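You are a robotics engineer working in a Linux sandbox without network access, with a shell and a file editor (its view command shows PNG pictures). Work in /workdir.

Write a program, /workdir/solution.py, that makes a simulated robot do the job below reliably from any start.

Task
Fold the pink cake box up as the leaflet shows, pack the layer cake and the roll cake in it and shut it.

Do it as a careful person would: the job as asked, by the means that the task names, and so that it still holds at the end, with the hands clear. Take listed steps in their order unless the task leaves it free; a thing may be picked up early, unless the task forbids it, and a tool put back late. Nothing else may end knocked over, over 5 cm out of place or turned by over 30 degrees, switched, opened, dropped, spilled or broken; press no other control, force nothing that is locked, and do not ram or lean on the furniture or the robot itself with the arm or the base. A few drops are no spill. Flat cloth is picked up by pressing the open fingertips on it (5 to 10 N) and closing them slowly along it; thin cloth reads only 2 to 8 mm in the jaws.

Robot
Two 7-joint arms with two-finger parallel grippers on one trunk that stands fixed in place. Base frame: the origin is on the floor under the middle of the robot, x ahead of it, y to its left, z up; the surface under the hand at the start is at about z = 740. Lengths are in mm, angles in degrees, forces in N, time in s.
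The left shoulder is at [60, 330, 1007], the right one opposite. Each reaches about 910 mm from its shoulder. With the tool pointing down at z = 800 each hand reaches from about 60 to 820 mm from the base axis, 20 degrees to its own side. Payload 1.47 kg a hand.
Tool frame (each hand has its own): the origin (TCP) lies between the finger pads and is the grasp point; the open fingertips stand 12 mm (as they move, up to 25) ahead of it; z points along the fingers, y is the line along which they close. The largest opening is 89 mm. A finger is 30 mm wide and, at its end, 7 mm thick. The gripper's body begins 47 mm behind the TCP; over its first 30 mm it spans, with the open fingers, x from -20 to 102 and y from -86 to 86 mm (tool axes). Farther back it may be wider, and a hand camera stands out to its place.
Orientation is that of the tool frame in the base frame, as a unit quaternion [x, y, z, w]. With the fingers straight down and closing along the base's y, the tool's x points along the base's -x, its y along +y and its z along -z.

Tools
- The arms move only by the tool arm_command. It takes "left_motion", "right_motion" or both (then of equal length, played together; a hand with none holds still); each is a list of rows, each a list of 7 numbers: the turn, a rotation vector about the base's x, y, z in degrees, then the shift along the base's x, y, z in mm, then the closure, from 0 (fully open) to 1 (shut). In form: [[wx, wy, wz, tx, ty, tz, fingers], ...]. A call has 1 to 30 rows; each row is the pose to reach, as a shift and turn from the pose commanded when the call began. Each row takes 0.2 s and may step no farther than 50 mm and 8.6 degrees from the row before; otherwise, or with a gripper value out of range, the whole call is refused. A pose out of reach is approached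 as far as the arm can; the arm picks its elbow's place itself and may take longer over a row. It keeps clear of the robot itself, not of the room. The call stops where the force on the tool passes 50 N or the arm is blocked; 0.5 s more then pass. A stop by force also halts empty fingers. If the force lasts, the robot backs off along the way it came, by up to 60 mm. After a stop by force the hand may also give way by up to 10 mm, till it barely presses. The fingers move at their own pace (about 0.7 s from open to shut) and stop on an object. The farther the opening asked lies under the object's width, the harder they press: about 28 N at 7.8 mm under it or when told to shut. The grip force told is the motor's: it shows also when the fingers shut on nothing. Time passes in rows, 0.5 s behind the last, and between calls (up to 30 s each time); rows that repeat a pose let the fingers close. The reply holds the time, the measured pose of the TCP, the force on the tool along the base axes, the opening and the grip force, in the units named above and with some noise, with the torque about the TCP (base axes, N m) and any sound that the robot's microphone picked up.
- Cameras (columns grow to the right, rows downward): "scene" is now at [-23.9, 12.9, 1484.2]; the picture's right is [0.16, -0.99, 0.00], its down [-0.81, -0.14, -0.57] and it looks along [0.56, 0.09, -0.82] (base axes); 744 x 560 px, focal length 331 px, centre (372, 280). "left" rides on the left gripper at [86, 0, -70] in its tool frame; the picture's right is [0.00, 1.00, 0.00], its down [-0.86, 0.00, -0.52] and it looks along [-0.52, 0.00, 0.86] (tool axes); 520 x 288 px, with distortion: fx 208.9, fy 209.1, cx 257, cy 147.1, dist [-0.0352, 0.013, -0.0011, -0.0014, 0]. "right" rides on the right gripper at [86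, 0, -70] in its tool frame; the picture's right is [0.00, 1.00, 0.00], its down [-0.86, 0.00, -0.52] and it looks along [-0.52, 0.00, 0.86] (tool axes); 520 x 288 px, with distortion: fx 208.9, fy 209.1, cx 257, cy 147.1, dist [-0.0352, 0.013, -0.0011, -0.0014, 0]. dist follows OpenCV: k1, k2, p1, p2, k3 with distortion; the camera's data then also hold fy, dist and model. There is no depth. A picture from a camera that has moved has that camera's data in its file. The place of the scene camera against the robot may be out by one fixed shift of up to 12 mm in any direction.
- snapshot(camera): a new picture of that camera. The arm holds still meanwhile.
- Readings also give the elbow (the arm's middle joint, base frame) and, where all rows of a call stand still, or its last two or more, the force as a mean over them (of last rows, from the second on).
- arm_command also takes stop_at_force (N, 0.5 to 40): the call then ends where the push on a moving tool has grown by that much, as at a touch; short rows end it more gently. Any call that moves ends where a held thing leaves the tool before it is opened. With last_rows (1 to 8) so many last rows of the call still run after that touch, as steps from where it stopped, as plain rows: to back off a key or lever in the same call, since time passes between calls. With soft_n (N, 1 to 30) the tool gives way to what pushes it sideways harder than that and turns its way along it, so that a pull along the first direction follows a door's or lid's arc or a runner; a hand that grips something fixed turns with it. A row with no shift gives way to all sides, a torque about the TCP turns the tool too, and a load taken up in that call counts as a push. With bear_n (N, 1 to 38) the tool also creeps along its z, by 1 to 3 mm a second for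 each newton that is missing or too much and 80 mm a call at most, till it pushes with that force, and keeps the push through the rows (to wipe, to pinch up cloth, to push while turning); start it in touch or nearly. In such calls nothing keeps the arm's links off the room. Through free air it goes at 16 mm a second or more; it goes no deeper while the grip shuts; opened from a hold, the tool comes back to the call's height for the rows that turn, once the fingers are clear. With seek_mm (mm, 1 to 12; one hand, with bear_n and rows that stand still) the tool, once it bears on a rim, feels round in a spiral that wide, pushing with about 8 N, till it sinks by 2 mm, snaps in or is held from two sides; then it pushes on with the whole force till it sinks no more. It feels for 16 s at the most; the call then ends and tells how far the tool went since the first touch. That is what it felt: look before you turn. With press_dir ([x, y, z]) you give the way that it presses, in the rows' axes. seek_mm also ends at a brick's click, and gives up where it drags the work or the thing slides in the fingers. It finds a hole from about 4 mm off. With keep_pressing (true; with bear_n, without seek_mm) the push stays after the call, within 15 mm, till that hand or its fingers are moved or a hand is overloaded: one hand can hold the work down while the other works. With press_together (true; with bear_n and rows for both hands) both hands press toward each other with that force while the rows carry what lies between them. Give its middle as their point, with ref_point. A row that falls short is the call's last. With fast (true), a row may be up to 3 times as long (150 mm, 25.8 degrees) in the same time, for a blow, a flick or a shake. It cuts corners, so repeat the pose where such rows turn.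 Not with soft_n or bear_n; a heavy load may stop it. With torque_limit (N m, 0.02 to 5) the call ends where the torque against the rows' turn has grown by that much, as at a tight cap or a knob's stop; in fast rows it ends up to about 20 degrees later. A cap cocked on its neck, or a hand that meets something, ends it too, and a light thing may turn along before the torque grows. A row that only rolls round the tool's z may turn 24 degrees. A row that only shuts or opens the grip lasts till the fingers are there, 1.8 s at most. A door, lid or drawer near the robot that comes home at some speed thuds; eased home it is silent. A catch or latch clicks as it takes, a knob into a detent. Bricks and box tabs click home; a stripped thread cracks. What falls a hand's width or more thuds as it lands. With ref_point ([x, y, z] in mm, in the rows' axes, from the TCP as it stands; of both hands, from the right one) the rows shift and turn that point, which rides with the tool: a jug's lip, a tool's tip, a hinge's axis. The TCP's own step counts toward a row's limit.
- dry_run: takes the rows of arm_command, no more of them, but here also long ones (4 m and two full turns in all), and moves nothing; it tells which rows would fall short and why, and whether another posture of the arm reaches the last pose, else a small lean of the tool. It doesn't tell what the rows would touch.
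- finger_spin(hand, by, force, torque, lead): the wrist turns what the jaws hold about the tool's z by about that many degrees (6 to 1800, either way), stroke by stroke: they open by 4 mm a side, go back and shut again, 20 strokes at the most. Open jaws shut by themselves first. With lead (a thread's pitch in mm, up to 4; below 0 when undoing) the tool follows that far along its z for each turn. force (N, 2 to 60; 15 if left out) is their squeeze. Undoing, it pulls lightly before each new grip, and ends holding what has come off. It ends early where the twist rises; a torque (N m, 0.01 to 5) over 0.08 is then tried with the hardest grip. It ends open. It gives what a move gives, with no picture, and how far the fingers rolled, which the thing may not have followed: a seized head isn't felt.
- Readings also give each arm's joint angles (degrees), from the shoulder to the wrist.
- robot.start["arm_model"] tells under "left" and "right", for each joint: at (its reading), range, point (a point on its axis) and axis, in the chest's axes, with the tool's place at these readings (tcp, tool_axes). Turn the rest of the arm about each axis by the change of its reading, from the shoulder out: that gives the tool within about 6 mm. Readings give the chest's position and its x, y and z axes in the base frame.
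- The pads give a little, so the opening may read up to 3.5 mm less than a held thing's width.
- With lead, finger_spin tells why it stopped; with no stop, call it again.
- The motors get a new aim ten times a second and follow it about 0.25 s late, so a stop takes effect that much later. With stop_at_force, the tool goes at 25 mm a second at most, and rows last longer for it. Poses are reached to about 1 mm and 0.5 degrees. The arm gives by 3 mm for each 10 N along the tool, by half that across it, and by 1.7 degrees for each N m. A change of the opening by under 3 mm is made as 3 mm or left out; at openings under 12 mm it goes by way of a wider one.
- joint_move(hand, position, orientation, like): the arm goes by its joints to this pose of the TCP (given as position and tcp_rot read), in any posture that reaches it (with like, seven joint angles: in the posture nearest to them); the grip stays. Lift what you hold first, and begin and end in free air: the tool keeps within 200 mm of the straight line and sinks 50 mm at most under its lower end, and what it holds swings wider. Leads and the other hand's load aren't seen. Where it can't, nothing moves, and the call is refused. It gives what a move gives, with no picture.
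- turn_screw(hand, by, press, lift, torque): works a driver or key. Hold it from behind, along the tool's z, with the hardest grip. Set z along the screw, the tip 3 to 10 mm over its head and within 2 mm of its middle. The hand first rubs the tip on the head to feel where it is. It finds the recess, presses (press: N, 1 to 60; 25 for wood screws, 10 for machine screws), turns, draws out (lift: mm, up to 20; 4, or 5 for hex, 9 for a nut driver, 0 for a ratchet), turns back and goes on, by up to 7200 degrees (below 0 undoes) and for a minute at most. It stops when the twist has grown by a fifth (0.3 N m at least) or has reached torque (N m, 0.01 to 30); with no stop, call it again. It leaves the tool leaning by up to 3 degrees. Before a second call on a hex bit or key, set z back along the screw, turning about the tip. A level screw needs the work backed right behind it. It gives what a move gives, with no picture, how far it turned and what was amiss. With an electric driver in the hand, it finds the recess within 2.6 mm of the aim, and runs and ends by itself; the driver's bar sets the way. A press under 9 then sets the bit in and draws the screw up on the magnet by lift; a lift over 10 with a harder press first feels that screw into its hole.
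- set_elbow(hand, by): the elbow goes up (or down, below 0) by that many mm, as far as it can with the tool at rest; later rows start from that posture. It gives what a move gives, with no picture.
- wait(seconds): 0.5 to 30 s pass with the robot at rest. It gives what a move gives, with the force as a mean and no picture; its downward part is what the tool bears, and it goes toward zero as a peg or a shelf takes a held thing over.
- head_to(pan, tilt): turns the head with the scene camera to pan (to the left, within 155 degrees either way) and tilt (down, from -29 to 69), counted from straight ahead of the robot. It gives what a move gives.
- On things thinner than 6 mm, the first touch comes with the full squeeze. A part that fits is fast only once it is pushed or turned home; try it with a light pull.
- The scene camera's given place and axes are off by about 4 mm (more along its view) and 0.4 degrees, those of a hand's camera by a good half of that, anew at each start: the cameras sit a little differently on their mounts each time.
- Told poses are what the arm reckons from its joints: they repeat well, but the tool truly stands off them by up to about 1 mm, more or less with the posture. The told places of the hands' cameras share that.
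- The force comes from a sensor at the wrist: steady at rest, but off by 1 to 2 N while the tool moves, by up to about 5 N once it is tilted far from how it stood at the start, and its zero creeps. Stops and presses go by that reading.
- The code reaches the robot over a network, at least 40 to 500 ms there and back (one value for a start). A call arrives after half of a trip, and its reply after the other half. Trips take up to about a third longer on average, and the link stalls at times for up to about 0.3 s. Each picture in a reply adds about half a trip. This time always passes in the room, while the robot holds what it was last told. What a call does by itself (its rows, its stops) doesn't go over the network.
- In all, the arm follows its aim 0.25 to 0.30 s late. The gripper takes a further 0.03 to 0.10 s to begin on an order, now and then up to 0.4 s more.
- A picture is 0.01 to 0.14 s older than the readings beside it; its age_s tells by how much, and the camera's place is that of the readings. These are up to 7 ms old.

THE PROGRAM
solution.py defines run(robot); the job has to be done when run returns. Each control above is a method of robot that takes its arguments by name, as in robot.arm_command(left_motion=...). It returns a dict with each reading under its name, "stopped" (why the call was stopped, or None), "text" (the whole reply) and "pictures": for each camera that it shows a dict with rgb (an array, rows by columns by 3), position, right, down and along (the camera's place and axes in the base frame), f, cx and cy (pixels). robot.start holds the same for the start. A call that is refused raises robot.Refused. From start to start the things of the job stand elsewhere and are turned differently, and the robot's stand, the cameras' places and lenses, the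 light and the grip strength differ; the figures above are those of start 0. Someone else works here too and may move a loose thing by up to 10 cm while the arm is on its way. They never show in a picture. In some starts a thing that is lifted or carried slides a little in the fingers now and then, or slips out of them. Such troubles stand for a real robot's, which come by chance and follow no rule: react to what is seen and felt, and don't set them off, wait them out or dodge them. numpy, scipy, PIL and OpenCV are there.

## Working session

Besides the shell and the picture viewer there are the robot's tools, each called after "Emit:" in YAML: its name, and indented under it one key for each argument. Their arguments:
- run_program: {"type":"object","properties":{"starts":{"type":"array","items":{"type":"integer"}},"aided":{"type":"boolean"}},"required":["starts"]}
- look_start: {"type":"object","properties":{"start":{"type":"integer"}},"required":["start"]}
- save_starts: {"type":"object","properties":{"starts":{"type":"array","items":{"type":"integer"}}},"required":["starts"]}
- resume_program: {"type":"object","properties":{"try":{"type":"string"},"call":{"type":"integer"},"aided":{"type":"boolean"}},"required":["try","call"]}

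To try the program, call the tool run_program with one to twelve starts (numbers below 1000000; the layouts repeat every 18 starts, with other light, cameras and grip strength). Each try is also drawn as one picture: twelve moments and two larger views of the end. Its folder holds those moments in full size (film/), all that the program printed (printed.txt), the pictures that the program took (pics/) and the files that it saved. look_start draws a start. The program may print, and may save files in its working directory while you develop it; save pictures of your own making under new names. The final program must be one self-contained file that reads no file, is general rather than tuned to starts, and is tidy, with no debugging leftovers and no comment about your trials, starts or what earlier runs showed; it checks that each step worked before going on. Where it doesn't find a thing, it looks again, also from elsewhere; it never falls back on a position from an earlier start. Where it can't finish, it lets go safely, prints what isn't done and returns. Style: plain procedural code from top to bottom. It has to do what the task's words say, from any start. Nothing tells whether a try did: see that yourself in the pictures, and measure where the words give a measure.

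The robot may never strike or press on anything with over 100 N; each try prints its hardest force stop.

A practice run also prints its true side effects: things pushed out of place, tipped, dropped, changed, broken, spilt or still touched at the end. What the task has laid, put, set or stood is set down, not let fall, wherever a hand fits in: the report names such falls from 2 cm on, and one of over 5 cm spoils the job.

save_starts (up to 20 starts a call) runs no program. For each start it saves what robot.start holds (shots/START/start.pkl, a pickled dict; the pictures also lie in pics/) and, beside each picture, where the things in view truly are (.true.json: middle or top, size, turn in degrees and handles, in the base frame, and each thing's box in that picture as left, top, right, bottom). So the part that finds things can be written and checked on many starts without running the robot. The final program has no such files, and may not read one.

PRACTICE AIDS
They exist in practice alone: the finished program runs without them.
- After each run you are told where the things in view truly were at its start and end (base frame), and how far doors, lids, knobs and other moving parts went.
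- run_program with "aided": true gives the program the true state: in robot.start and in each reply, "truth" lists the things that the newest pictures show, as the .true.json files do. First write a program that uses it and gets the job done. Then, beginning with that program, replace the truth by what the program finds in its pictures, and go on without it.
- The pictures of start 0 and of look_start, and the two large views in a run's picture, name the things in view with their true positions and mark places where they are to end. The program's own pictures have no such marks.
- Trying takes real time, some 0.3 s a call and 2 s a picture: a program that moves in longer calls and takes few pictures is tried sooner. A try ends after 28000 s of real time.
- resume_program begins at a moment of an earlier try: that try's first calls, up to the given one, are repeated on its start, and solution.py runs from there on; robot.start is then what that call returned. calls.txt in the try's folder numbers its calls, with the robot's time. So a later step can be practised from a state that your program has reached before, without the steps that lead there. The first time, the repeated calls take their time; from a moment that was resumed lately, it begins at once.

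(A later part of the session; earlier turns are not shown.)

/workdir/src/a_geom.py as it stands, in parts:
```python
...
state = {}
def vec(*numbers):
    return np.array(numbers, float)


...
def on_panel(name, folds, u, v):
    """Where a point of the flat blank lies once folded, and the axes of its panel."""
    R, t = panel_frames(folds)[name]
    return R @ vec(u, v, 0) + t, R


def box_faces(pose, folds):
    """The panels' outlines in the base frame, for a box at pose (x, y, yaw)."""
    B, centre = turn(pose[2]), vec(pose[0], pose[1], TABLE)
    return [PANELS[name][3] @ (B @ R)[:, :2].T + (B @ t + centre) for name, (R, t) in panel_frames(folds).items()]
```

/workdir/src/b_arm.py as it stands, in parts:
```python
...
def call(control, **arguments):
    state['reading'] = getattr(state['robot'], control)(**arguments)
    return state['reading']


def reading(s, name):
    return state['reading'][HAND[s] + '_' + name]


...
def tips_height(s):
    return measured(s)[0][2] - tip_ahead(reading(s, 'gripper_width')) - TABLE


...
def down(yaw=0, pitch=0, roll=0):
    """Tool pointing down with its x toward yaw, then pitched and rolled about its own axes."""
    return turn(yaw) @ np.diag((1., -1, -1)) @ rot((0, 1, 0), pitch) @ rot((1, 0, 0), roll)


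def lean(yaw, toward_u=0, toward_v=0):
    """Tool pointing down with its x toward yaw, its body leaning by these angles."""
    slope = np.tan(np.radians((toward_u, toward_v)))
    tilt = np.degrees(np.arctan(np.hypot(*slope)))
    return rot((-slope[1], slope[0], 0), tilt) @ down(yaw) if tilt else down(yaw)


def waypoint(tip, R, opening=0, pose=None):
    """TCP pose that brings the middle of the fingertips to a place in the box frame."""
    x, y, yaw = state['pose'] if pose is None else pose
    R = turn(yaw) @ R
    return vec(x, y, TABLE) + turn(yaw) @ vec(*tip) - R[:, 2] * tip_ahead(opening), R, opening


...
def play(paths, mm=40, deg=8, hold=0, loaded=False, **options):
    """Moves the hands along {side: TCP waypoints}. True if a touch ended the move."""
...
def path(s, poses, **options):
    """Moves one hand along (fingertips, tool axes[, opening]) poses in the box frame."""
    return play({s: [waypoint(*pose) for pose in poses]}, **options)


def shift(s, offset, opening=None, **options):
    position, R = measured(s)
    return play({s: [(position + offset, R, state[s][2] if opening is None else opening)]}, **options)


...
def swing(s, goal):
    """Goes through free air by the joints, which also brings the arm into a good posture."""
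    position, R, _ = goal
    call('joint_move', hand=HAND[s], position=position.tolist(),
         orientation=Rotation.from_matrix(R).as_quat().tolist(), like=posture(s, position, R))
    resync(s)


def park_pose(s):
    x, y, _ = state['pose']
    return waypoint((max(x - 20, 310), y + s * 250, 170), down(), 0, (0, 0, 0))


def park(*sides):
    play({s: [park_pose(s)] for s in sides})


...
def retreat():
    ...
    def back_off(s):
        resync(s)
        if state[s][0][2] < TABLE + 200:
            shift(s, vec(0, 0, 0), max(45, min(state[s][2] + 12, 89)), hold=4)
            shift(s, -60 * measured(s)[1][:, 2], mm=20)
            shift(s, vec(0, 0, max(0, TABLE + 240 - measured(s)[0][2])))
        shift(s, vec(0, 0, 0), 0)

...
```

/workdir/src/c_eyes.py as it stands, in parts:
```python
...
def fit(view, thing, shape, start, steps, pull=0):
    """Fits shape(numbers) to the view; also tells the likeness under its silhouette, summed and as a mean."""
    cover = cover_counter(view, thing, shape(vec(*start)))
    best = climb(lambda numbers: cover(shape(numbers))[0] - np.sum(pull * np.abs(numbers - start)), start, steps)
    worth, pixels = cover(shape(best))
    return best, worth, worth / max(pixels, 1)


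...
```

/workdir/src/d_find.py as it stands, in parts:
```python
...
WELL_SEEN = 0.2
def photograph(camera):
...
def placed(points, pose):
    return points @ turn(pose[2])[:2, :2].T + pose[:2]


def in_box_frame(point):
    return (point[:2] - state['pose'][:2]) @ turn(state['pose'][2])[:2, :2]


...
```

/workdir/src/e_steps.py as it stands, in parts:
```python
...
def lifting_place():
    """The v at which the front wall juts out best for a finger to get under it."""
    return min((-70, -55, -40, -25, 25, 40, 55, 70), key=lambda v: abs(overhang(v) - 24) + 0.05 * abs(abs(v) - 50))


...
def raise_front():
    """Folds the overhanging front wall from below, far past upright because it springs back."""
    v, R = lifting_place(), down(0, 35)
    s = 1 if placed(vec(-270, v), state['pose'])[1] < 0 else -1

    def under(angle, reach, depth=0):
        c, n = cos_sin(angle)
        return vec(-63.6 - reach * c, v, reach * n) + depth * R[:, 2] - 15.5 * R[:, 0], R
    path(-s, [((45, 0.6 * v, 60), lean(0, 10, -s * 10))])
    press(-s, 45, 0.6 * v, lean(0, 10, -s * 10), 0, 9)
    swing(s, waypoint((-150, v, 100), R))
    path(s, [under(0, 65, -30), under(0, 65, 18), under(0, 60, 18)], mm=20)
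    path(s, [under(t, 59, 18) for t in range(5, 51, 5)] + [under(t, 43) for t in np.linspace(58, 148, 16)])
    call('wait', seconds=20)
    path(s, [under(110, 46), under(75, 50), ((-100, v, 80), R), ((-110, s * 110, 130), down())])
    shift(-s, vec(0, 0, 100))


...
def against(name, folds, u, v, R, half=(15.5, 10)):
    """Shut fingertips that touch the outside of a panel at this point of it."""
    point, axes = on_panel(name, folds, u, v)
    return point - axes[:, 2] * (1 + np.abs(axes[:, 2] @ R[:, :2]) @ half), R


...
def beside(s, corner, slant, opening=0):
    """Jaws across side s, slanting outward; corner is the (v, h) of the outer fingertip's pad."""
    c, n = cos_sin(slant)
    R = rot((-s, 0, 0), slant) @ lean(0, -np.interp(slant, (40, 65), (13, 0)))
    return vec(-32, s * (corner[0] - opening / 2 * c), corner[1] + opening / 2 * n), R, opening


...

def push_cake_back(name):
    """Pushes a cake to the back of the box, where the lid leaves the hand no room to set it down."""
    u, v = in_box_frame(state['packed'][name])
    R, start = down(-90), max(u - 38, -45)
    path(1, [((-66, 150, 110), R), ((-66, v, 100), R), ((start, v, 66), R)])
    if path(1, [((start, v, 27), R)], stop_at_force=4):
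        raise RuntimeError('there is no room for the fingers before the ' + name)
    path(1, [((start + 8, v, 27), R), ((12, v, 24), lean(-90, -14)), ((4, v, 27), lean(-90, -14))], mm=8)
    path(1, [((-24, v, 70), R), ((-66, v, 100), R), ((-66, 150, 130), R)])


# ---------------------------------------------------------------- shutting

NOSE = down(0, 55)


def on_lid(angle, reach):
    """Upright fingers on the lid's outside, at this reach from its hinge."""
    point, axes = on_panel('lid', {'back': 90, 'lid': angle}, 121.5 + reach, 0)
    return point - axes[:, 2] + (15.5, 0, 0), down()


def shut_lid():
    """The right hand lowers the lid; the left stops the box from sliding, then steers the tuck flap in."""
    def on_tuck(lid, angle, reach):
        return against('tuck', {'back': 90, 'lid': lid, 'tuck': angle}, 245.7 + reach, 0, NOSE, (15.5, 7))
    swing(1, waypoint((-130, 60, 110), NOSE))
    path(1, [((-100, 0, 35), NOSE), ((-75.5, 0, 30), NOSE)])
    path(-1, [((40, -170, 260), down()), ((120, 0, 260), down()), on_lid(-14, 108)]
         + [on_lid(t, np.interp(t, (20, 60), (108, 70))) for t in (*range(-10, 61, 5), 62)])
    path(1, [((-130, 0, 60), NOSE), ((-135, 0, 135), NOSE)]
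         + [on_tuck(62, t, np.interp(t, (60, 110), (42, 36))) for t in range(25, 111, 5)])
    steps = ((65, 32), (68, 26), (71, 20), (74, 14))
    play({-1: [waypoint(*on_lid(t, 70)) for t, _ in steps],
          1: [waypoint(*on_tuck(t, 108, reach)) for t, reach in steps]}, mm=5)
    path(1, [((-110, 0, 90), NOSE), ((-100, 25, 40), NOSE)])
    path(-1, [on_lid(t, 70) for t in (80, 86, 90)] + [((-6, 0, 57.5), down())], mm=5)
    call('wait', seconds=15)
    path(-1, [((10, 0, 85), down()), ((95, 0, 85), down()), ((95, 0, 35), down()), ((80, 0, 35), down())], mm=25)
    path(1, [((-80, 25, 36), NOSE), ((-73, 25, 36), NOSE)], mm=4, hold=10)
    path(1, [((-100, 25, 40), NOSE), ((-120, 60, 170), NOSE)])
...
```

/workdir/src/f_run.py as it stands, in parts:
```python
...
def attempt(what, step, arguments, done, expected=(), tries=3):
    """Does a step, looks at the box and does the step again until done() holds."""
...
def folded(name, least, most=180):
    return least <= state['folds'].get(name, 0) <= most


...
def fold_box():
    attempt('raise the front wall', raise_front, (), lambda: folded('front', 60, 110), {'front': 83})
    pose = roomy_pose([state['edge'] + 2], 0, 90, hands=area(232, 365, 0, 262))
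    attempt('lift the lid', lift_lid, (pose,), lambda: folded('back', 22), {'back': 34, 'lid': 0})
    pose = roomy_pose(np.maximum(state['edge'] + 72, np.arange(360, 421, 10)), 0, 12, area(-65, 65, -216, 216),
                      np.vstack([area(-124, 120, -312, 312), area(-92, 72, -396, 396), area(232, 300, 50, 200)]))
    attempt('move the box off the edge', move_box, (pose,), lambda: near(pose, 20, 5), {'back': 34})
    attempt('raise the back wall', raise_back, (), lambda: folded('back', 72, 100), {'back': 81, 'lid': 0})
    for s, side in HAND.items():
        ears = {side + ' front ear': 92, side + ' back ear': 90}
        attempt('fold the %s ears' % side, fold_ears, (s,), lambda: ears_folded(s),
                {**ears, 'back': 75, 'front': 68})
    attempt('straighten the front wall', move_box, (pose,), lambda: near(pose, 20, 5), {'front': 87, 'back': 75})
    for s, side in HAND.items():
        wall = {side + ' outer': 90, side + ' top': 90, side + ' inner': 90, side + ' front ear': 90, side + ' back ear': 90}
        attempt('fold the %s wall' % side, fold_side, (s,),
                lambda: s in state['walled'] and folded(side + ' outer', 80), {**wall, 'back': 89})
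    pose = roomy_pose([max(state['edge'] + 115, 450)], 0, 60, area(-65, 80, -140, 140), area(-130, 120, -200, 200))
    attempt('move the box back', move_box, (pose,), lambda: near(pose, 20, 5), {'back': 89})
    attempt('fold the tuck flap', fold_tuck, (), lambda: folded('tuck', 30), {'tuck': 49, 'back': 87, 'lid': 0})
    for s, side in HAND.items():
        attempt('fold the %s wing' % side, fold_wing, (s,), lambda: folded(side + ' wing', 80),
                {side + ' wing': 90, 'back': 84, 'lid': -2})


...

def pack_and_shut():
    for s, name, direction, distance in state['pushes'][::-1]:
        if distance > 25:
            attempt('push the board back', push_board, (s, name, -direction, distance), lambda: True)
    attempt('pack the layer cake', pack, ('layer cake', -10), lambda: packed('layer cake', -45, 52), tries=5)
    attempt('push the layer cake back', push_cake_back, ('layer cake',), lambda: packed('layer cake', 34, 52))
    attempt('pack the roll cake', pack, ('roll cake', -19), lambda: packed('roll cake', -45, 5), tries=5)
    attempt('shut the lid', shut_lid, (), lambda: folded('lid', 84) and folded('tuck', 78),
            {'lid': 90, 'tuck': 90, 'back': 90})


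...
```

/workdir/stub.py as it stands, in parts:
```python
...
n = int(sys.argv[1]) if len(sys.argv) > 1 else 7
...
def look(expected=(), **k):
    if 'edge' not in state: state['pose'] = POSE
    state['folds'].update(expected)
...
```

View /workdir/runs/076_start5/film.png

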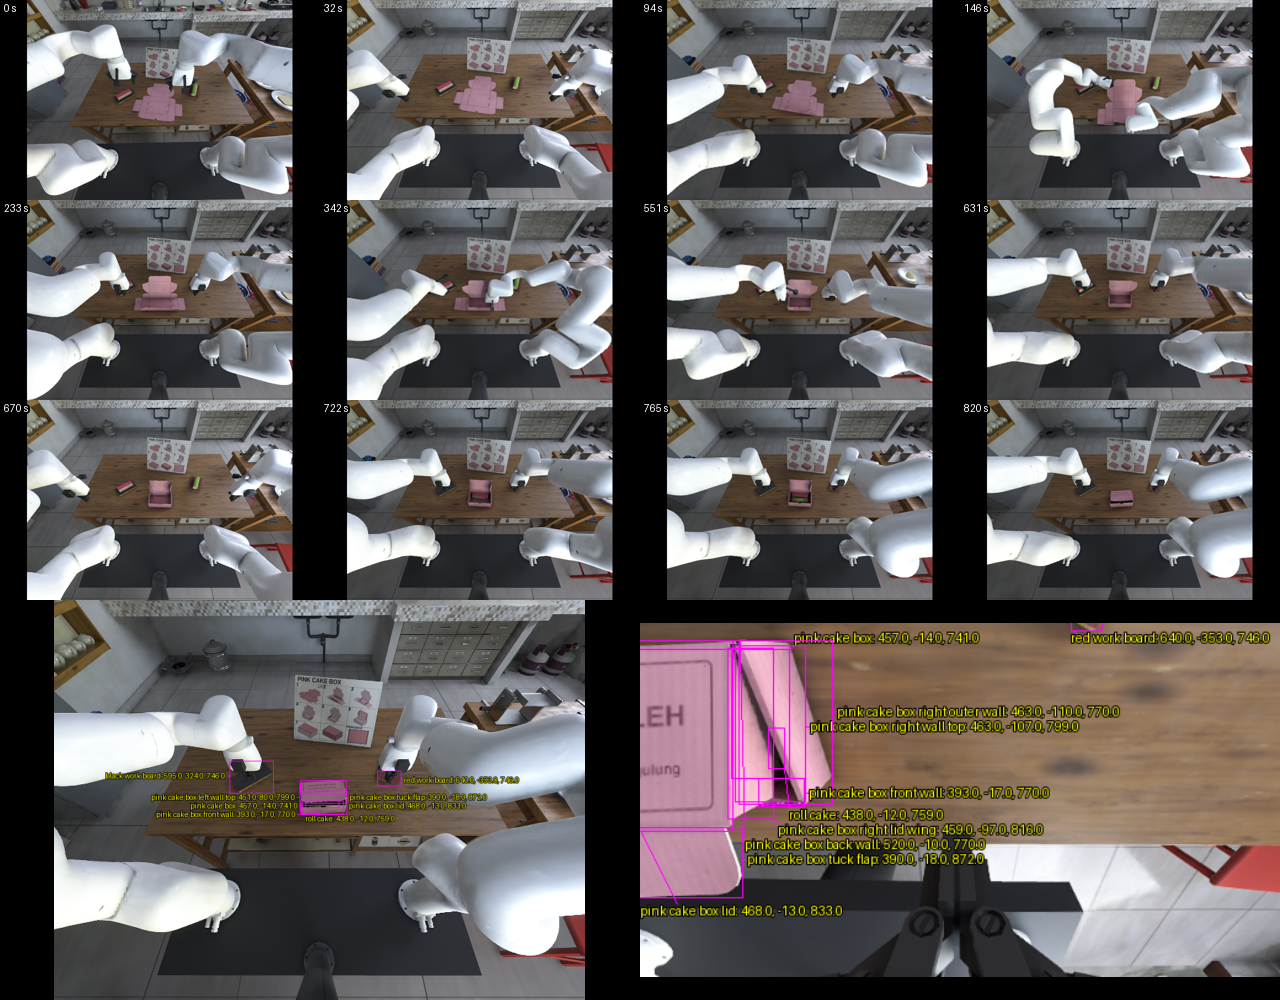

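```bash
cd /workdir && tail -22 runs/076_start2/calls.txt | tr '\n' ';'; echo; tail -25 runs/076_start8/calls.txt| tr '\n' ';'; echo; sed -n '/move the box back/,$p' runs/076_start8/dev.txt | cut -c1-150; ls runs/076_start2/film
```

```text
255 703.1 s arm_command;256 707.2 s arm_command;257 707.4 s snapshot;258 708.0 s snapshot;259 711.9 s joint_move;260 713.5 s arm_command;261 719.8 s arm_command;262 725.2 s arm_command;263 726.8 s arm_command;264 729.2 s arm_command;265 731.6 s arm_command;266 733.8 s arm_command;267 735.4 s arm_command;268 737.0 s arm_command;269 737.9 s arm_command;270 740.1 s arm_command;271 741.7 s arm_command;272 742.9 s arm_command;273 744.4 s arm_command;274 748.1 s joint_move;275 750.7 s joint_move;276 750.9 s snapshot;
296 795.8 s arm_command;297 797.3 s arm_command;298 798.6 s arm_command;299 800.8 s arm_command;300 804.7 s arm_command;301 804.9 s snapshot;302 805.4 s snapshot;303 809.2 s joint_move;304 811.5 s arm_command;305 817.8 s arm_command;306 823.1 s arm_command;307 825.4 s arm_command;308 826.9 s arm_command;309 829.5 s arm_command;310 831.6 s arm_command;311 832.9 s arm_command;312 834.4 s arm_command;313 835.8 s arm_command;314 837.9 s arm_command;315 839.2 s arm_command;316 840.5 s arm_command;317 841.4 s arm_command;318 845.0 s joint_move;319 847.3 s joint_move;320 847.6 s snapshot;
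 539 move the box back [451.   2.   0.] err [-4.4 -1.4  0.1] back=nan/90
 569 fold the tuck flap [444.   2.   0.] err [-4.6 -1.6  0.1] tuck=48/49 back=nan/87 lid=1/2
 602 fold the left wing [440.   2.   0.] err [-3.2 -1.8 -0.1] LW=98/96 back=nan/84 lid=-1/6
 634 fold the right win [435.   2.   0.] err [-3.1 -2.  -0.1] RW=72/77 back=nan/84 lid=nan/7
 667 fold the right win [431.   3.   0.] err [-3.1 -2.2  0.2] RW=96/100 back=nan/84 lid=nan/6
      scene layer [657. 383. 752. -27.] err [-8.  -8.2  0.   0.2]
      left layer [657. 383. 752. -27.] err [ 3.5  0.1 -0.8 -0.2]
      left layer [657. 383. 752. -27.] err [ 3.2  0.1 -1.8  0.2]
      grip 3.0 at 36.7/35.3 tips 21.1 (shut 18)
      left layer [366. 218. 782. -90.] err [ 0.8 -2.4  0.1 -2.1]
 708 pack the layer cak [431.   3.   0.] err [-2.9 -2.4  0. ] 
      scene layer [417.   3. 742. -90.] err [-3.4 -1.4  0.  -0.8]
Trouble while trying to push the layer cake back: there is no room for the fingers before the layer cake
 732 push the layer cak [415.   2.  -1.] err [-2.6 -1.8  0.9] 
      scene layer [400.   2. 742. -90.] err [-1.4 -2.8  0.   0.7]
 748 push the layer cak [451.   2.   0.] err [-1.9 -2.   1.2] 
      scene layer [450.   2. 742. -89.] err [ 2.1 -2.   0.  -1.3]
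 763 push the layer cak [451.   2.   0.] err [-1.9 -2.   1.2] 
      scene layer [492.   2. 742. -89.] err [-1.9 -2.   0.  -0.6]
      scene roll  [ 612. -313.  752.  -51.] err [ 1.  -0.5  0.  -0.8]
      right roll  [ 612. -313.  752.  -51.] err [-4.   2.1  6.4 -0.2]
      right roll  [ 612. -313.  752.  -51.] err [-4.   2.2  6.2 -0.1]
      grip 2.0 at 37.1/36.0 tips 25.3 (shut 21)
      right roll  [ 394. -221.  782.  -88.] err [-1.7 -2.2  0.2 -0.1]
 804 pack the roll cake [451.   2.   0.] err [-1.9 -2.2  1.2] 
      scene roll  [430.   1. 741. -88.] err [ 5.1 -3.3  1.   0.3]
   [stop] shut the lid stopped in row 9 (right hand): the force on the tool passed its limit at 50 N (the readings are from after the
Trouble while trying to shut the lid: stopped in row 9 (right hand): the force on the tool passed its limit at 50 N (the readings are from after the s
 847 shut the lid [453.   1.   1.] err [-1.6 -1.8 -0.5] lid=nan/90 tuck=nan/82 back=nan/90
The box is folded, packed and shut.
00_0s.png
01_36s.png
02_75s.png
03_132s.png
04_200s.png
05_319s.png
06_492s.png
07_556s.png
08_610s.png
09_664s.png
10_707s.png
11_751s.png
```

View /workdir/runs/076_start2/film.png

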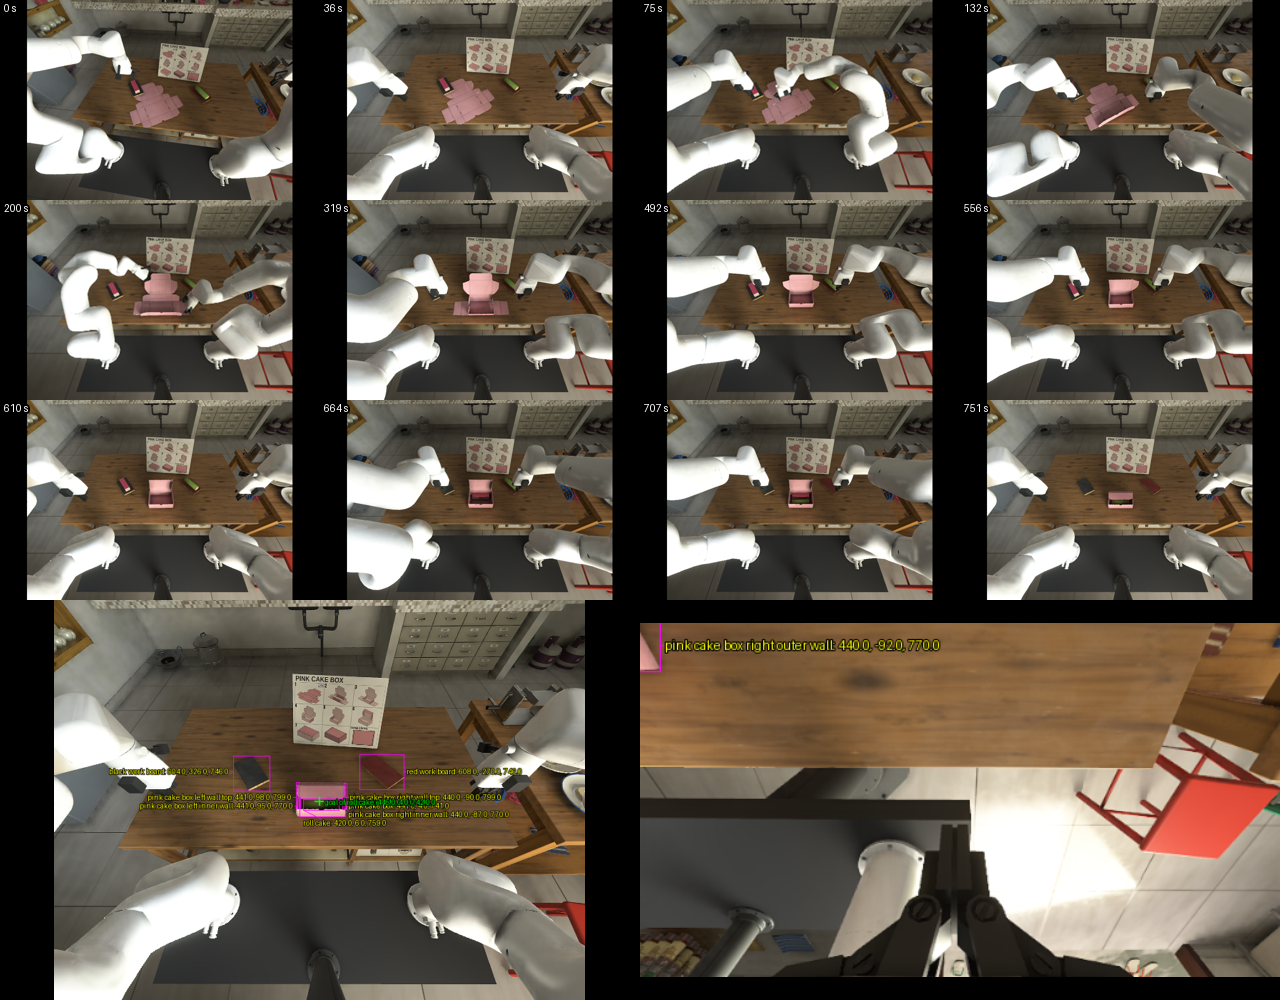

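View /workdir/runs/076_start0/film.png

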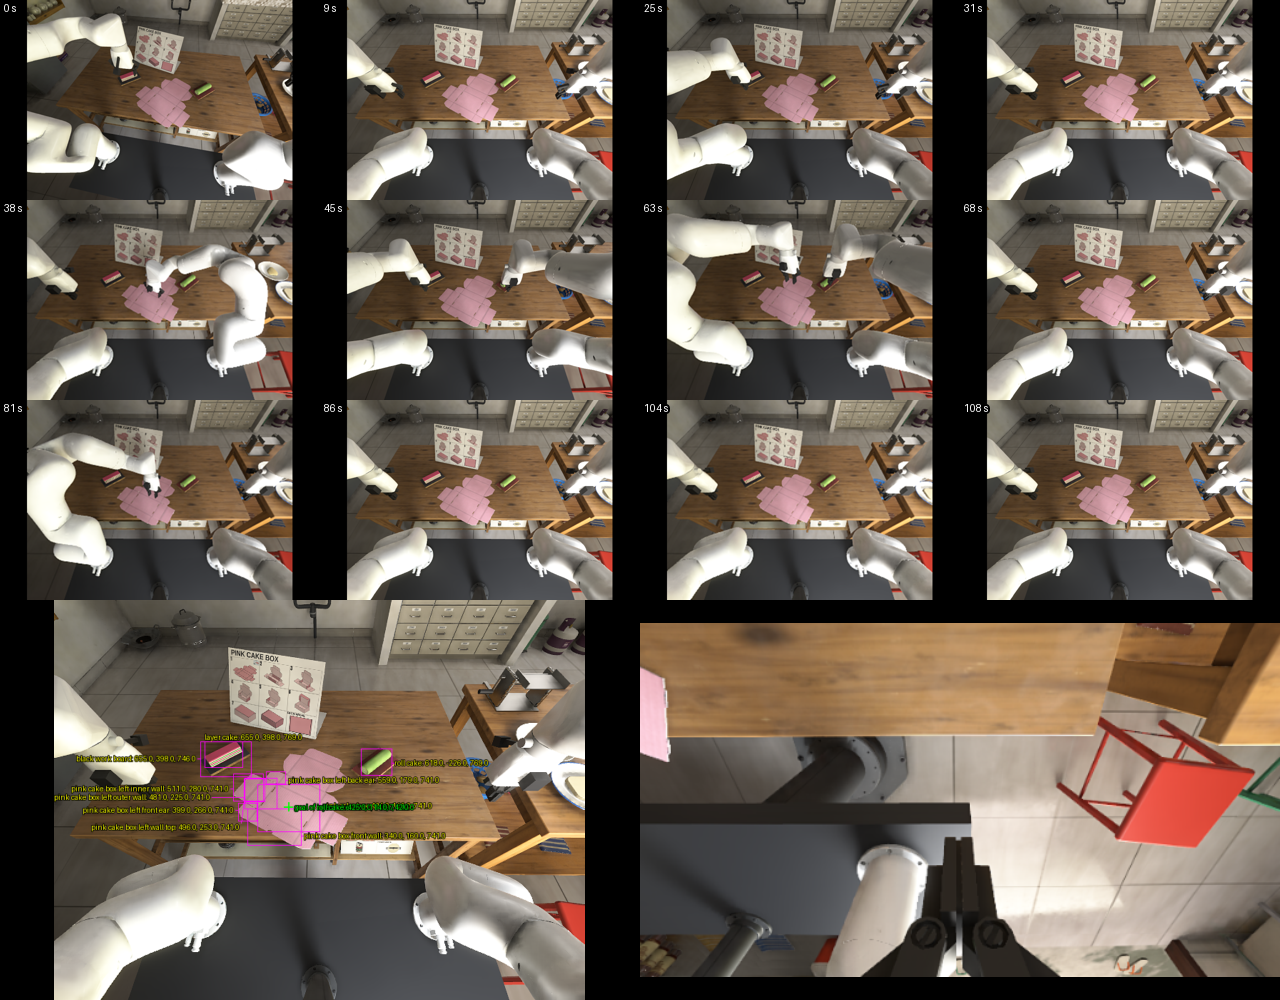

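```bash
cd /workdir && cat chk.py | head -80; cat stub.py | head -90; ls; ls runs | tail -60 | tr '\n' ' '
```

```text
exec(open('/workdir/lib0.py').read()); exec(open('/workdir/model.py').read()); exec(open('/workdir/lib1.py').read())
def boxpts(x0,x1,y0,y1,d0,d1,st=4):
    g=[np.linspace(a,b,max(2,int(abs(b-a)/st)+1)) for a,b in((x0,x1),(y0,y1),(d0,d1))]
    return np.stack(np.meshgrid(*g),-1).reshape(-1,3)
def grip(g):
    o=44.5*(1-g); up=24.3-tipoff(g); G={}
    f=[boxpts(-15.5,15.5,o,o+7,0,12,2),boxpts(-15.5,15.5,o,o+13.5,12,38,3)]
    f=np.vstack(f); G['finger']=np.vstack([f,f*[1,-1,1]])
    k=[boxpts(-18,18,max(0,o*(62-d)/24),np.interp(d,[38,48,62],[13.5,20,50])*(1-o/44.5)+o/44.5*np.interp(d,[38,50],[62,86]),d,d) for d in np.arange(38,72-up,3)]
    k=np.vstack(k); G['knuckle']=np.vstack([k,k*[1,-1,1]])
    G['body']=np.vstack([boxpts(-25,30,-51,51,72-up,100-up,5),boxpts(-37,37,-51,51,100-up,150,6),boxpts(-45,45,-45,45,150,300,9),boxpts(-20,20,-51-o*.8,51+o*.8,60-up,85-up,5)])
    G['cam']=np.vstack([boxpts(74,106,-14,14,90-up,125-up),boxpts(36,60,-6,6,130-up,150-up),boxpts(60,80,-6,6,115-up,135-up)]); G['block']=boxpts(-60,-28,-16,16,105-up,148-up)
    return {k:v*[1,1,-1] for k,v in G.items()}
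def dist(X,F,k):
    L=(X-F[k][1])@F[k][0]; poly=PANELS[k][3]
    e=np.full(len(L),1e9); ins=np.zeros(len(L),bool)
    for i in range(len(poly)):
        a,b=poly[i-1],poly[i]; d=b-a
        if not d.any(): continue
        t=np.clip((L[:,:2]-a)@d/(d@d),0,1); e=np.minimum(e,np.linalg.norm(L[:,:2]-a-t[:,None]*d,axis=1))
        if d[1]: ins^=((a[1]>L[:,1])!=(b[1]>L[:,1]))&(L[:,0]<a[0]+(L[:,1]-a[1])*d[0]/d[1])
    return np.hypot(np.where(ins,0,e),L[:,2]).min()-1
def check(tip,R,g,angles,lim=8,tag=''):
    F=frames(angles); out=[]
    for n,Pt in grip(g).items():
        X=Pt@R.T+tip
        if X[:,2].min()<lim: out.append('%s-table %.0f'%(n,X[:,2].min()))
        for k in PANELS:
            d=dist(X,F,k)
            if d<lim: out.append('%s-%s %.0f'%(n,k,d))
    print(tag,np.round(tip),'; '.join(out))
def reach(h,c,tip,R,g=1):
    S['c'],S['B']=A(*c,740),np.eye(3); p,R,_=P(tip,R,g); q,e=posture(h,p,R); return round(e,1),q.round()
_G={}
def clear(tip,R,g,angles,skip=(),keys=None):
    if g not in _G: _G[g]={k:v[::3] if len(v)>1500 else v for k,v in grip(g).items()}
    F=frames(angles); best=(1e9,'')
    for n,Pt in _G[g].items():
        X=Pt@R.T+tip
        if X[:,2].min()<best[0]: best=(X[:,2].min(),n+'-table')
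        for k in keys or PANELS:
            if n+'-'+k in skip: continue
            d=dist(X,F,k)
            if d<best[0]: best=(d,n+'-'+k)
    return best
"""offline smoke test: kinematic robot, perception stubbed"""
import sys, json, pickle
exec(open('/workdir/solution.py').read().split('# ---- practice')[0])
np.set_printoptions(precision=1, suppress=True, linewidth=200)
n = int(sys.argv[1]) if len(sys.argv) > 1 else 7
st0 = pickle.load(open(f'/workdir/shots/{n}/start.pkl', 'rb'))
T = {x['name']: x for m in (n + 18, n) for x in json.load(open(f'/workdir/shots/{m}/pics/000_scene.true.json'))['things']}
TRACE = []
class Robot:
    class Refused(Exception): pass
    start = st0; t = 0
    def __init__(s): s.p = {h: [vec(*st0[h + '_position']), Rotation.from_quat(st0[h + '_tcp_rot']).as_matrix(), 89] for h in HAND.values()}
    def reply(s, stopped=None):
        r = dict(stopped=stopped, time_s=s.t)
        for h, (p, R, w) in s.p.items(): r.update({h + '_position': p.tolist(), h + '_tcp_rot': Rotation.from_matrix(R).as_quat().tolist(), h + '_gripper_width': 6.4, h + '_gripper_force': 3, h + '_force': [0, 0, 0]})
        return r
    def arm_command(s, **a):
        json.dumps(a); N = 0
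        for h in HAND.values():
            rows = a.get(h + '_motion')
            if rows is None: continue
            N = len(rows); assert 1 <= N <= 30
            p0, R0, _ = s.p[h]; last = s.p[h]
            for r in rows:
                cur = [p0 + r[3:6], Rotation.from_rotvec(np.radians(r[:3])).as_matrix() @ R0, 89 * (1 - r[6])]
                assert 0 <= r[6] <= 1, r; assert np.linalg.norm(cur[0] - last[0]) <= 50; assert np.degrees(np.linalg.norm(rotation_between(last[1], cur[1]))) <= 8.6
                last = cur; TRACE.append((state['task'], h, *cur, state['pose'].copy(), dict(state['folds']), False))
            s.p[h] = last
        s.t += N * 0.2 + 0.8
        return s.reply('as much as was asked' if 'stop_at_force' in a else None)
    def joint_move(s, hand, position, orientation, like):
        json.dumps([position, orientation, like]); s.p[hand][:2] = vec(*position), Rotation.from_quat(orientation).as_matrix(); s.t += 3
        TRACE.append((state['task'], hand, *s.p[hand], state['pose'].copy(), dict(state['folds']), like)); return s.reply()
    def wait(s, seconds): s.t += seconds; return s.reply()
    def __getattr__(s, k): return lambda **a: s.reply()
    def snapshot(s, camera): return dict(pictures={camera: st0['pictures'][camera]})
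b = T['pink cake box']; POSE = vec(*b['centre'][:2], b['yaw'] + 90)
def look(expected=(), **k):
    if 'edge' not in state: state['pose'] = POSE
    state['folds'].update(expected)
_drag = drag
def drag():
    _drag(); state['pose'] = state['pose'] + (np.clip(max(overhang(50), overhang(-50)) - 24, -65, 40), 0, 0)
def survey():
    state['edge'] = (301, 399, 253, 350, 407, 293, 353, 351, 279, 248, 287, 250, 284, 287, 347, 259, 353, 353)[n]
    s = 1 if state['pose'][1] > 40 else -1; above = (*state['pose'][:2], 0)
    for way in (1, -1): play({s: [waypoint((30, 0, 240), down(), 0, above), waypoint((30, way * 15, 240), down(90 * way, 6), 0, above)]}, hold=2)
    park(s)
def find_cake(name):
    stand_aside(); return vec(*T[name]['centre'][:2], 752, T[name]['yaw']) + sum(np.r_[d * k, 0] for _, nm, d, k in state['pushes'] if nm == name and 'pack' not in state['task'])
def cake_in(view, name, guess, *a): return guess.copy()
def holds(*a): pass
def say(*a): pass
_riw = roll_inner_wall
def roll_inner_wall(s): _riw(s); return True
def box_in(view, e, *a): return state['pose'], {**state['folds'], **e}, 1
if '-y0' in sys.argv:
    _rp = roomy_pose
    def roomy_pose(xs, liked, *a, **k): return _rp(xs, liked, *a, **k) * (1, len(xs) == 1, 1)
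_attempt = attempt
def attempt(what, *a, **k):
    _attempt(what, *a, **k)
    if 'move the box' in what or 'lift' in what or 'raise the front' in what: print(state['pose'][:2].round(), end=' ')
    if '-v' in sys.argv: print(int(R.t), what, state['pose'])
R = Robot(); run(R); print(R.t, state['pushes'])

if '-r' in sys.argv:
    Q = {}; worst = {}
    for k, (task, h, p, Rm, w, pose, folds, like) in enumerate(TRACE):
        sd = 1 if h == 'left' else -1
        if like: Q[h] = vec(*like)
        q = Q[h]
        for it in range(12):
            tcp, ax, pts, axes = forward(sd, q)
            e = np.r_[(p - tcp) / 300, rotation_between(ax, Rm)]
            if it and np.linalg.norm(e) < 1e-3: break
            J = np.vstack([np.cross(axes, tcp - pts).T / 300, axes.T])
            inv = J.T @ np.linalg.inv(J @ J.T + 1e-4 * np.eye(6))
            relax = -np.radians(q) * vec(0, 0, 0.1, 0, 0.02, 0, 0.3 * (abs(q[6]) > 160)) * (it == 0)
            st = inv @ (e - J @ relax) + relax
            q = np.clip(q + np.degrees(st / max(1, np.abs(st).max() / 0.3)), *JOINT_RANGE)
        Q[h] = q; m = np.minimum(q - JOINT_RANGE[0], JOINT_RANGE[1] - q); m[3] = min(m[3], q[3] - 22)
        sc = m.min() - 300 * np.linalg.norm(e)
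        if sc < worst.get((task, h), (5,))[0]: worst[task, h] = (sc, k, q.round(), p.round(), round(300 * np.linalg.norm(e)))
    for k, v in worst.items(): print('  ', k, 'margin %.0f' % v[0], *v[1:])
def boxpts(x0,x1,y0,y1,d0,d1,st=4):
    g=[np.linspace(a,b,max(2,int(abs(b-a)/st)+1)) for a,b in((x0,x1),(y0,y1),(d0,d1))]
    return np.stack(np.meshgrid(*g),-1).reshape(-1,3)
_G = {}
def grip_points(w):
build.sh
chk.py
e1.py
e10.py
e11.py
e12.py
e13.py
e14.py
e15.py
e16.py
e17.py
e2.py
e3.py
e4.py
e5.py
e6.py
e7.py
e8.py
e9.py
kin.py
lib0.py
lib1.py
lib2.py
model.py
mos.py
pics
rec.py
rs.py
runs
shots
solution.py
src
start0
stub.py
tmp
vis.py
x1.py
042_start1 044_start1 044_start7 044_start9 045_start1 045_start7 045_start9 046_start1 046_start7 046_start9 047_start2 047_start7 047_start9 048_start1 049_start15 049_start2 049_start4 049_start9 050_start9 051_start9 052_start9 053_start9 054_start9 055_start9 056_start4 057_start9 058_start9 059_start9 060_start9 061_start9 062_start9 063_start2 064_start11 064_start13 064_start2 064_start4 065_start4 066_start4 067_start4 068_start4 069_start4 070_start0 070_start1 070_start3 070_start4 070_start5 071_start1 072_start19 072_start4 072_start5 072_start8 073_start4 074_start4 075_start2 076_start0 076_start1 076_start2 076_start4 076_start5 076_start8 
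```

```bash
cd /workdir && python3 - <<'EOF'
import re
p='src/e_steps.py'; t=open(p).read()
t=t.replace("""    v, R = lifting_place(), down(0, 35)
    s = 1 if placed(vec(-270, v), state['pose'])[1] < 0 else -1
""","""    v = lifting_place()
    wrist_y = placed(vec(-270, v), state['pose'])[1]
    s, R = 1 if wrist_y < 0 else -1, down(0, 35, np.interp(wrist_y, (-190, -70, 70, 190), (-25, 0, 0, 25)))
""")
a=t.index("def push_cake_back"); 
t=t[:a]+'''def push_cake_back(name):
    """Pushes a cake to the back of the box, where the lid leaves the hand no room to set it down.

    The right hand bears on a side wall meanwhile. The left fingers go down along the front wall, clear of the cake.
    """
    v, R = in_box_frame(state['packed'][name])[1], down(90)
    path(-1, [beside(-1, (200, 130), 50), beside(-1, (85, 76), 62)])
    if not path(-1, [beside(-1, (85, 52), 62)], stop_at_force=3):
        raise RuntimeError('the side wall was not felt')
    shift(-1, vec(0, 0, -2))
    path(1, [((-66, 150, 120), R), ((-66, v, 100), R), ((-38, v, 70), R), ((-38, v, 43), R)], mm=25)
    if path(1, [((-51, v, 43), R), ((-51, v, 27), R)], stop_at_force=6):
        raise RuntimeError('there is no room for the fingers before the ' + name)
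    path(1, [((-34, v, 27), R), ((12, v, 24), lean(90, -14)), ((4, v, 27), lean(90, -14))], mm=8)
    path(1, [((-24, v, 70), R), ((-66, v, 100), R), ((-66, 150, 130), R)])
    path(-1, [beside(-1, (90, 80), 62), beside(-1, (200, 130), 50)])


# ---------------------------------------------------------------- shutting

NOSE = down(0, 55)


def on_lid(angle, reach):
    """Upright fingers on the lid's outside, at this reach from its hinge."""
    point, axes = on_panel('lid', {'back': 90, 'lid': angle}, 121.5 + reach, 0)
    return point - axes[:, 2] + (15.5, 0, 0), down()


def tuck_in():
    """The right hand lowers the lid; the left stops the box from sliding, then steers the tuck flap in.

    Close to the hinge the right hand bears hard enough to hold the box against the flap's spring.
    """
    def on_tuck(lid, angle, reach):
        return against('tuck', {'back': 90, 'lid': lid, 'tuck': angle}, 245.7 + reach, 0, NOSE, (15.5, 7))
    path(1, [((-100, 0, 35), NOSE, 60), ((-76.5, 0, 30), NOSE, 60)])
    path(-1, [((105, -170, 165), down()), ((105, 0, 160), down())]
         + [on_lid(t, np.interp(t, (10, 55), (95, 45))) for t in range(-10, 61, 5)])
    path(1, [((-130, 0, 60), NOSE), ((-145, 0, 160), NOSE)]
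         + [on_tuck(60, t, np.interp(t, (60, 113), (44, 40))) for t in range(3, 114, 5)])
    steps = ((63, 113, 36), (66, 113, 30), (69, 112, 24), (72, 110, 18), (75, 106, 12))
    play({-1: [waypoint(*on_lid(lid, 45)) for lid, _, _ in steps], 1: [waypoint(*on_tuck(*step)) for step in steps]}, mm=4)
    path(1, [((-110, 0, 90), NOSE), ((-100, 25, 40), NOSE)])


def shut_lid():
    """Presses the lid home, and the front wall upright again where the tuck flap has pushed it out."""
    swing(1, waypoint((-130, 60, 110), NOSE))
    if folded('lid', 70):
        path(-1, [((34, 0, 110), down())])
    else:
        tuck_in()
    path(-1, [on_lid(78, 55), on_lid(82, 70), on_lid(90, 75), ((4, 0, 50), down())], stop_at_force=12)
    if tips_height(-1) > 63:
        raise RuntimeError('the lid does not go down')
    path(-1, [((-6, 0, 57.5), down())], mm=5)
    call('wait', seconds=15)
    path(-1, [((10, 0, 85), down()), ((95, 0, 85), down()), ((95, 0, 35), down()), ((80, 0, 35), down())], mm=25)
    path(1, [((-100, 25, 40), NOSE), ((-80, 25, 36), NOSE)])
    path(1, [((-73, 25, 36), NOSE)], mm=4, hold=10)
    path(1, [((-100, 25, 40), NOSE), ((-120, 60, 170), NOSE)])
    swing(1, park_pose(1))
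    path(-1, [((95, 0, 35), down()), ((95, 0, 130), down())])
'''
open(p,'w').write(t)

p='src/b_arm.py'; t=open(p).read()
t=t.replace("""            shift(s, vec(0, 0, 0), max(45, min(state[s][2] + 12, 89)), hold=4)
""","""            if reading(s, 'gripper_width') > 0.8:
                shift(s, vec(0, 0, 0), max(45, min(state[s][2] + 12, 89)), hold=4)
""")
open(p,'w').write(t)

p='src/f_run.py'; t=open(p).read()
t=t.replace("folded(side + ' wing', 80)","folded(side + ' wing', 87)")
t=t.replace("""    attempt('shut the lid', shut_lid, (), lambda: folded('lid', 84) and folded('tuck', 78),
            {'lid': 90, 'tuck': 90, 'back': 90})
""","""    attempt('shut the lid', shut_lid, (), lid_shut, {'lid': 90, 'tuck': 90, 'back': 90}, tries=4)
""")
t=t.replace("""def pack_and_shut():""","""def lid_shut():
    \"\"\"Seen from above a lid that stands ajar looks shut, so a hand's camera checks from the side.\"\"\"
    path(1, [((0, 230, 50), lean(0, 0, 55))], hold=2)
    view = photograph('left')
    park(1)
    guesses = [(*state['pose'], lid, tuck) for lid, tuck in ((90, 90), (78, 90), (60, 40), (40, 50), (10, 50))]
    numbers, _, filled = max((fit(view, 'card', lambda n: box_faces(n[:3], {**state['folds'], 'lid': n[3], 'tuck': n[4]}),
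                                  guess, (4, 4, 1, 6, 12), vec(2, 2, 2, 0.5, 0.5)) for guess in guesses), key=lambda found: found[1])
    state['folds'].update(lid=numbers[3], tuck=numbers[4])
    look()
    return filled > WELL_SEEN and folded('lid', 85) and folded('tuck', 70)


def pack_and_shut():""")
open(p,'w').write(t)
EOF
cat x1.py; sed -n 90,140p stub.py; cat mos.py
```

```text
_stow = stow
def stow(*a):
    global call
    keep = call; trace(); _stow(*a); call = keep
def grip_points(w):
    w = round(w)
    if w in _G: return _G[w]
    o=w/2; up=24.3-tip_ahead(w); G={}
    f=np.vstack([boxpts(-15.5,15.5,o,o+7,0,12,7),boxpts(-15.5,15.5,o,o+13.5,12,38,7)]); G['finger']=np.vstack([f,f*[1,-1,1]])
    k=np.vstack([boxpts(-18,18,max(0,o*(62-d)/24),np.interp(d,[38,48,62],[13.5,20,50])*(1-o/44.5)+o/44.5*np.interp(d,[38,50],[62,86]),d,d,9) for d in np.arange(38,72-up,6)]); G['knuckle']=np.vstack([k,k*[1,-1,1]])
    G['body']=np.vstack([boxpts(-25,30,-51,51,72-up,100-up,14),boxpts(-37,37,-51,51,100-up,150,14),boxpts(-45,45,-45,45,150,300,25),boxpts(-20,20,-51-o*.8,51+o*.8,60-up,85-up,12)])
    G['cam']=boxpts(74,106,-14,14,90-up,125-up,12); G['block']=boxpts(-60,-28,-16,16,105-up,148-up,14)
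    _G[w] = np.vstack(list(G.values()))*[1,1,-1] + (0, 0, tip_ahead(w)); return _G[w]
if '-c' in sys.argv:
    worst = {}
    for k, (task, h, p, Rm, w, pose, folds, like) in enumerate(TRACE):
        if 'pack' in task or 'board' in task: continue
        X = grip_points(w) @ Rm.T + p
        X = X[X[:, 2] < 820]
        if not len(X): continue
        for name, b in state['boards'].items():
            L = (X - (*b[:2], 740)) @ turn(b[3])
            for what, half, top in (('cake', (70, 21), 47), ('board', (90, 50), 12)):
                d = np.linalg.norm(np.maximum(np.c_[np.abs(L[:, :2]) - half, L[:, 2] - top], 0), axis=1).min()
                if d < worst.get((task, name, what), (18,))[0]: worst[task, name, what] = (round(d), k, h, p.round())
    for k, v in worst.items(): print('  ', k, *v)
import sys,cv2,numpy as np,glob
# mos.py run idx...   (idx = number in the order of pictures taken by the program)
run=sys.argv[1]; ims=[]
files=[f for f in sorted(glob.glob(f'runs/{run}/pics/*.png')) if '/000_' not in f]
for k in sys.argv[2:]:
    f=files[int(k)]; im=cv2.imread(f)
    if 'scene' in f: im=cv2.resize(im[130:400,192:552],(520,390),interpolation=cv2.INTER_CUBIC)
    else: im=np.vstack([im,np.zeros((102,520,3),np.uint8)])
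    cv2.putText(im,k+' '+f[-14:-4],(5,18),0,0.5,(0,255,255),1); ims.append(im)
n=3 if len(ims)>4 else 2
while len(ims)%n: ims.append(np.zeros_like(ims[0]))
cv2.imwrite('tmp/m.png',np.vstack([np.hstack(ims[i:i+n]) for i in range(0,len(ims),n)]))
```

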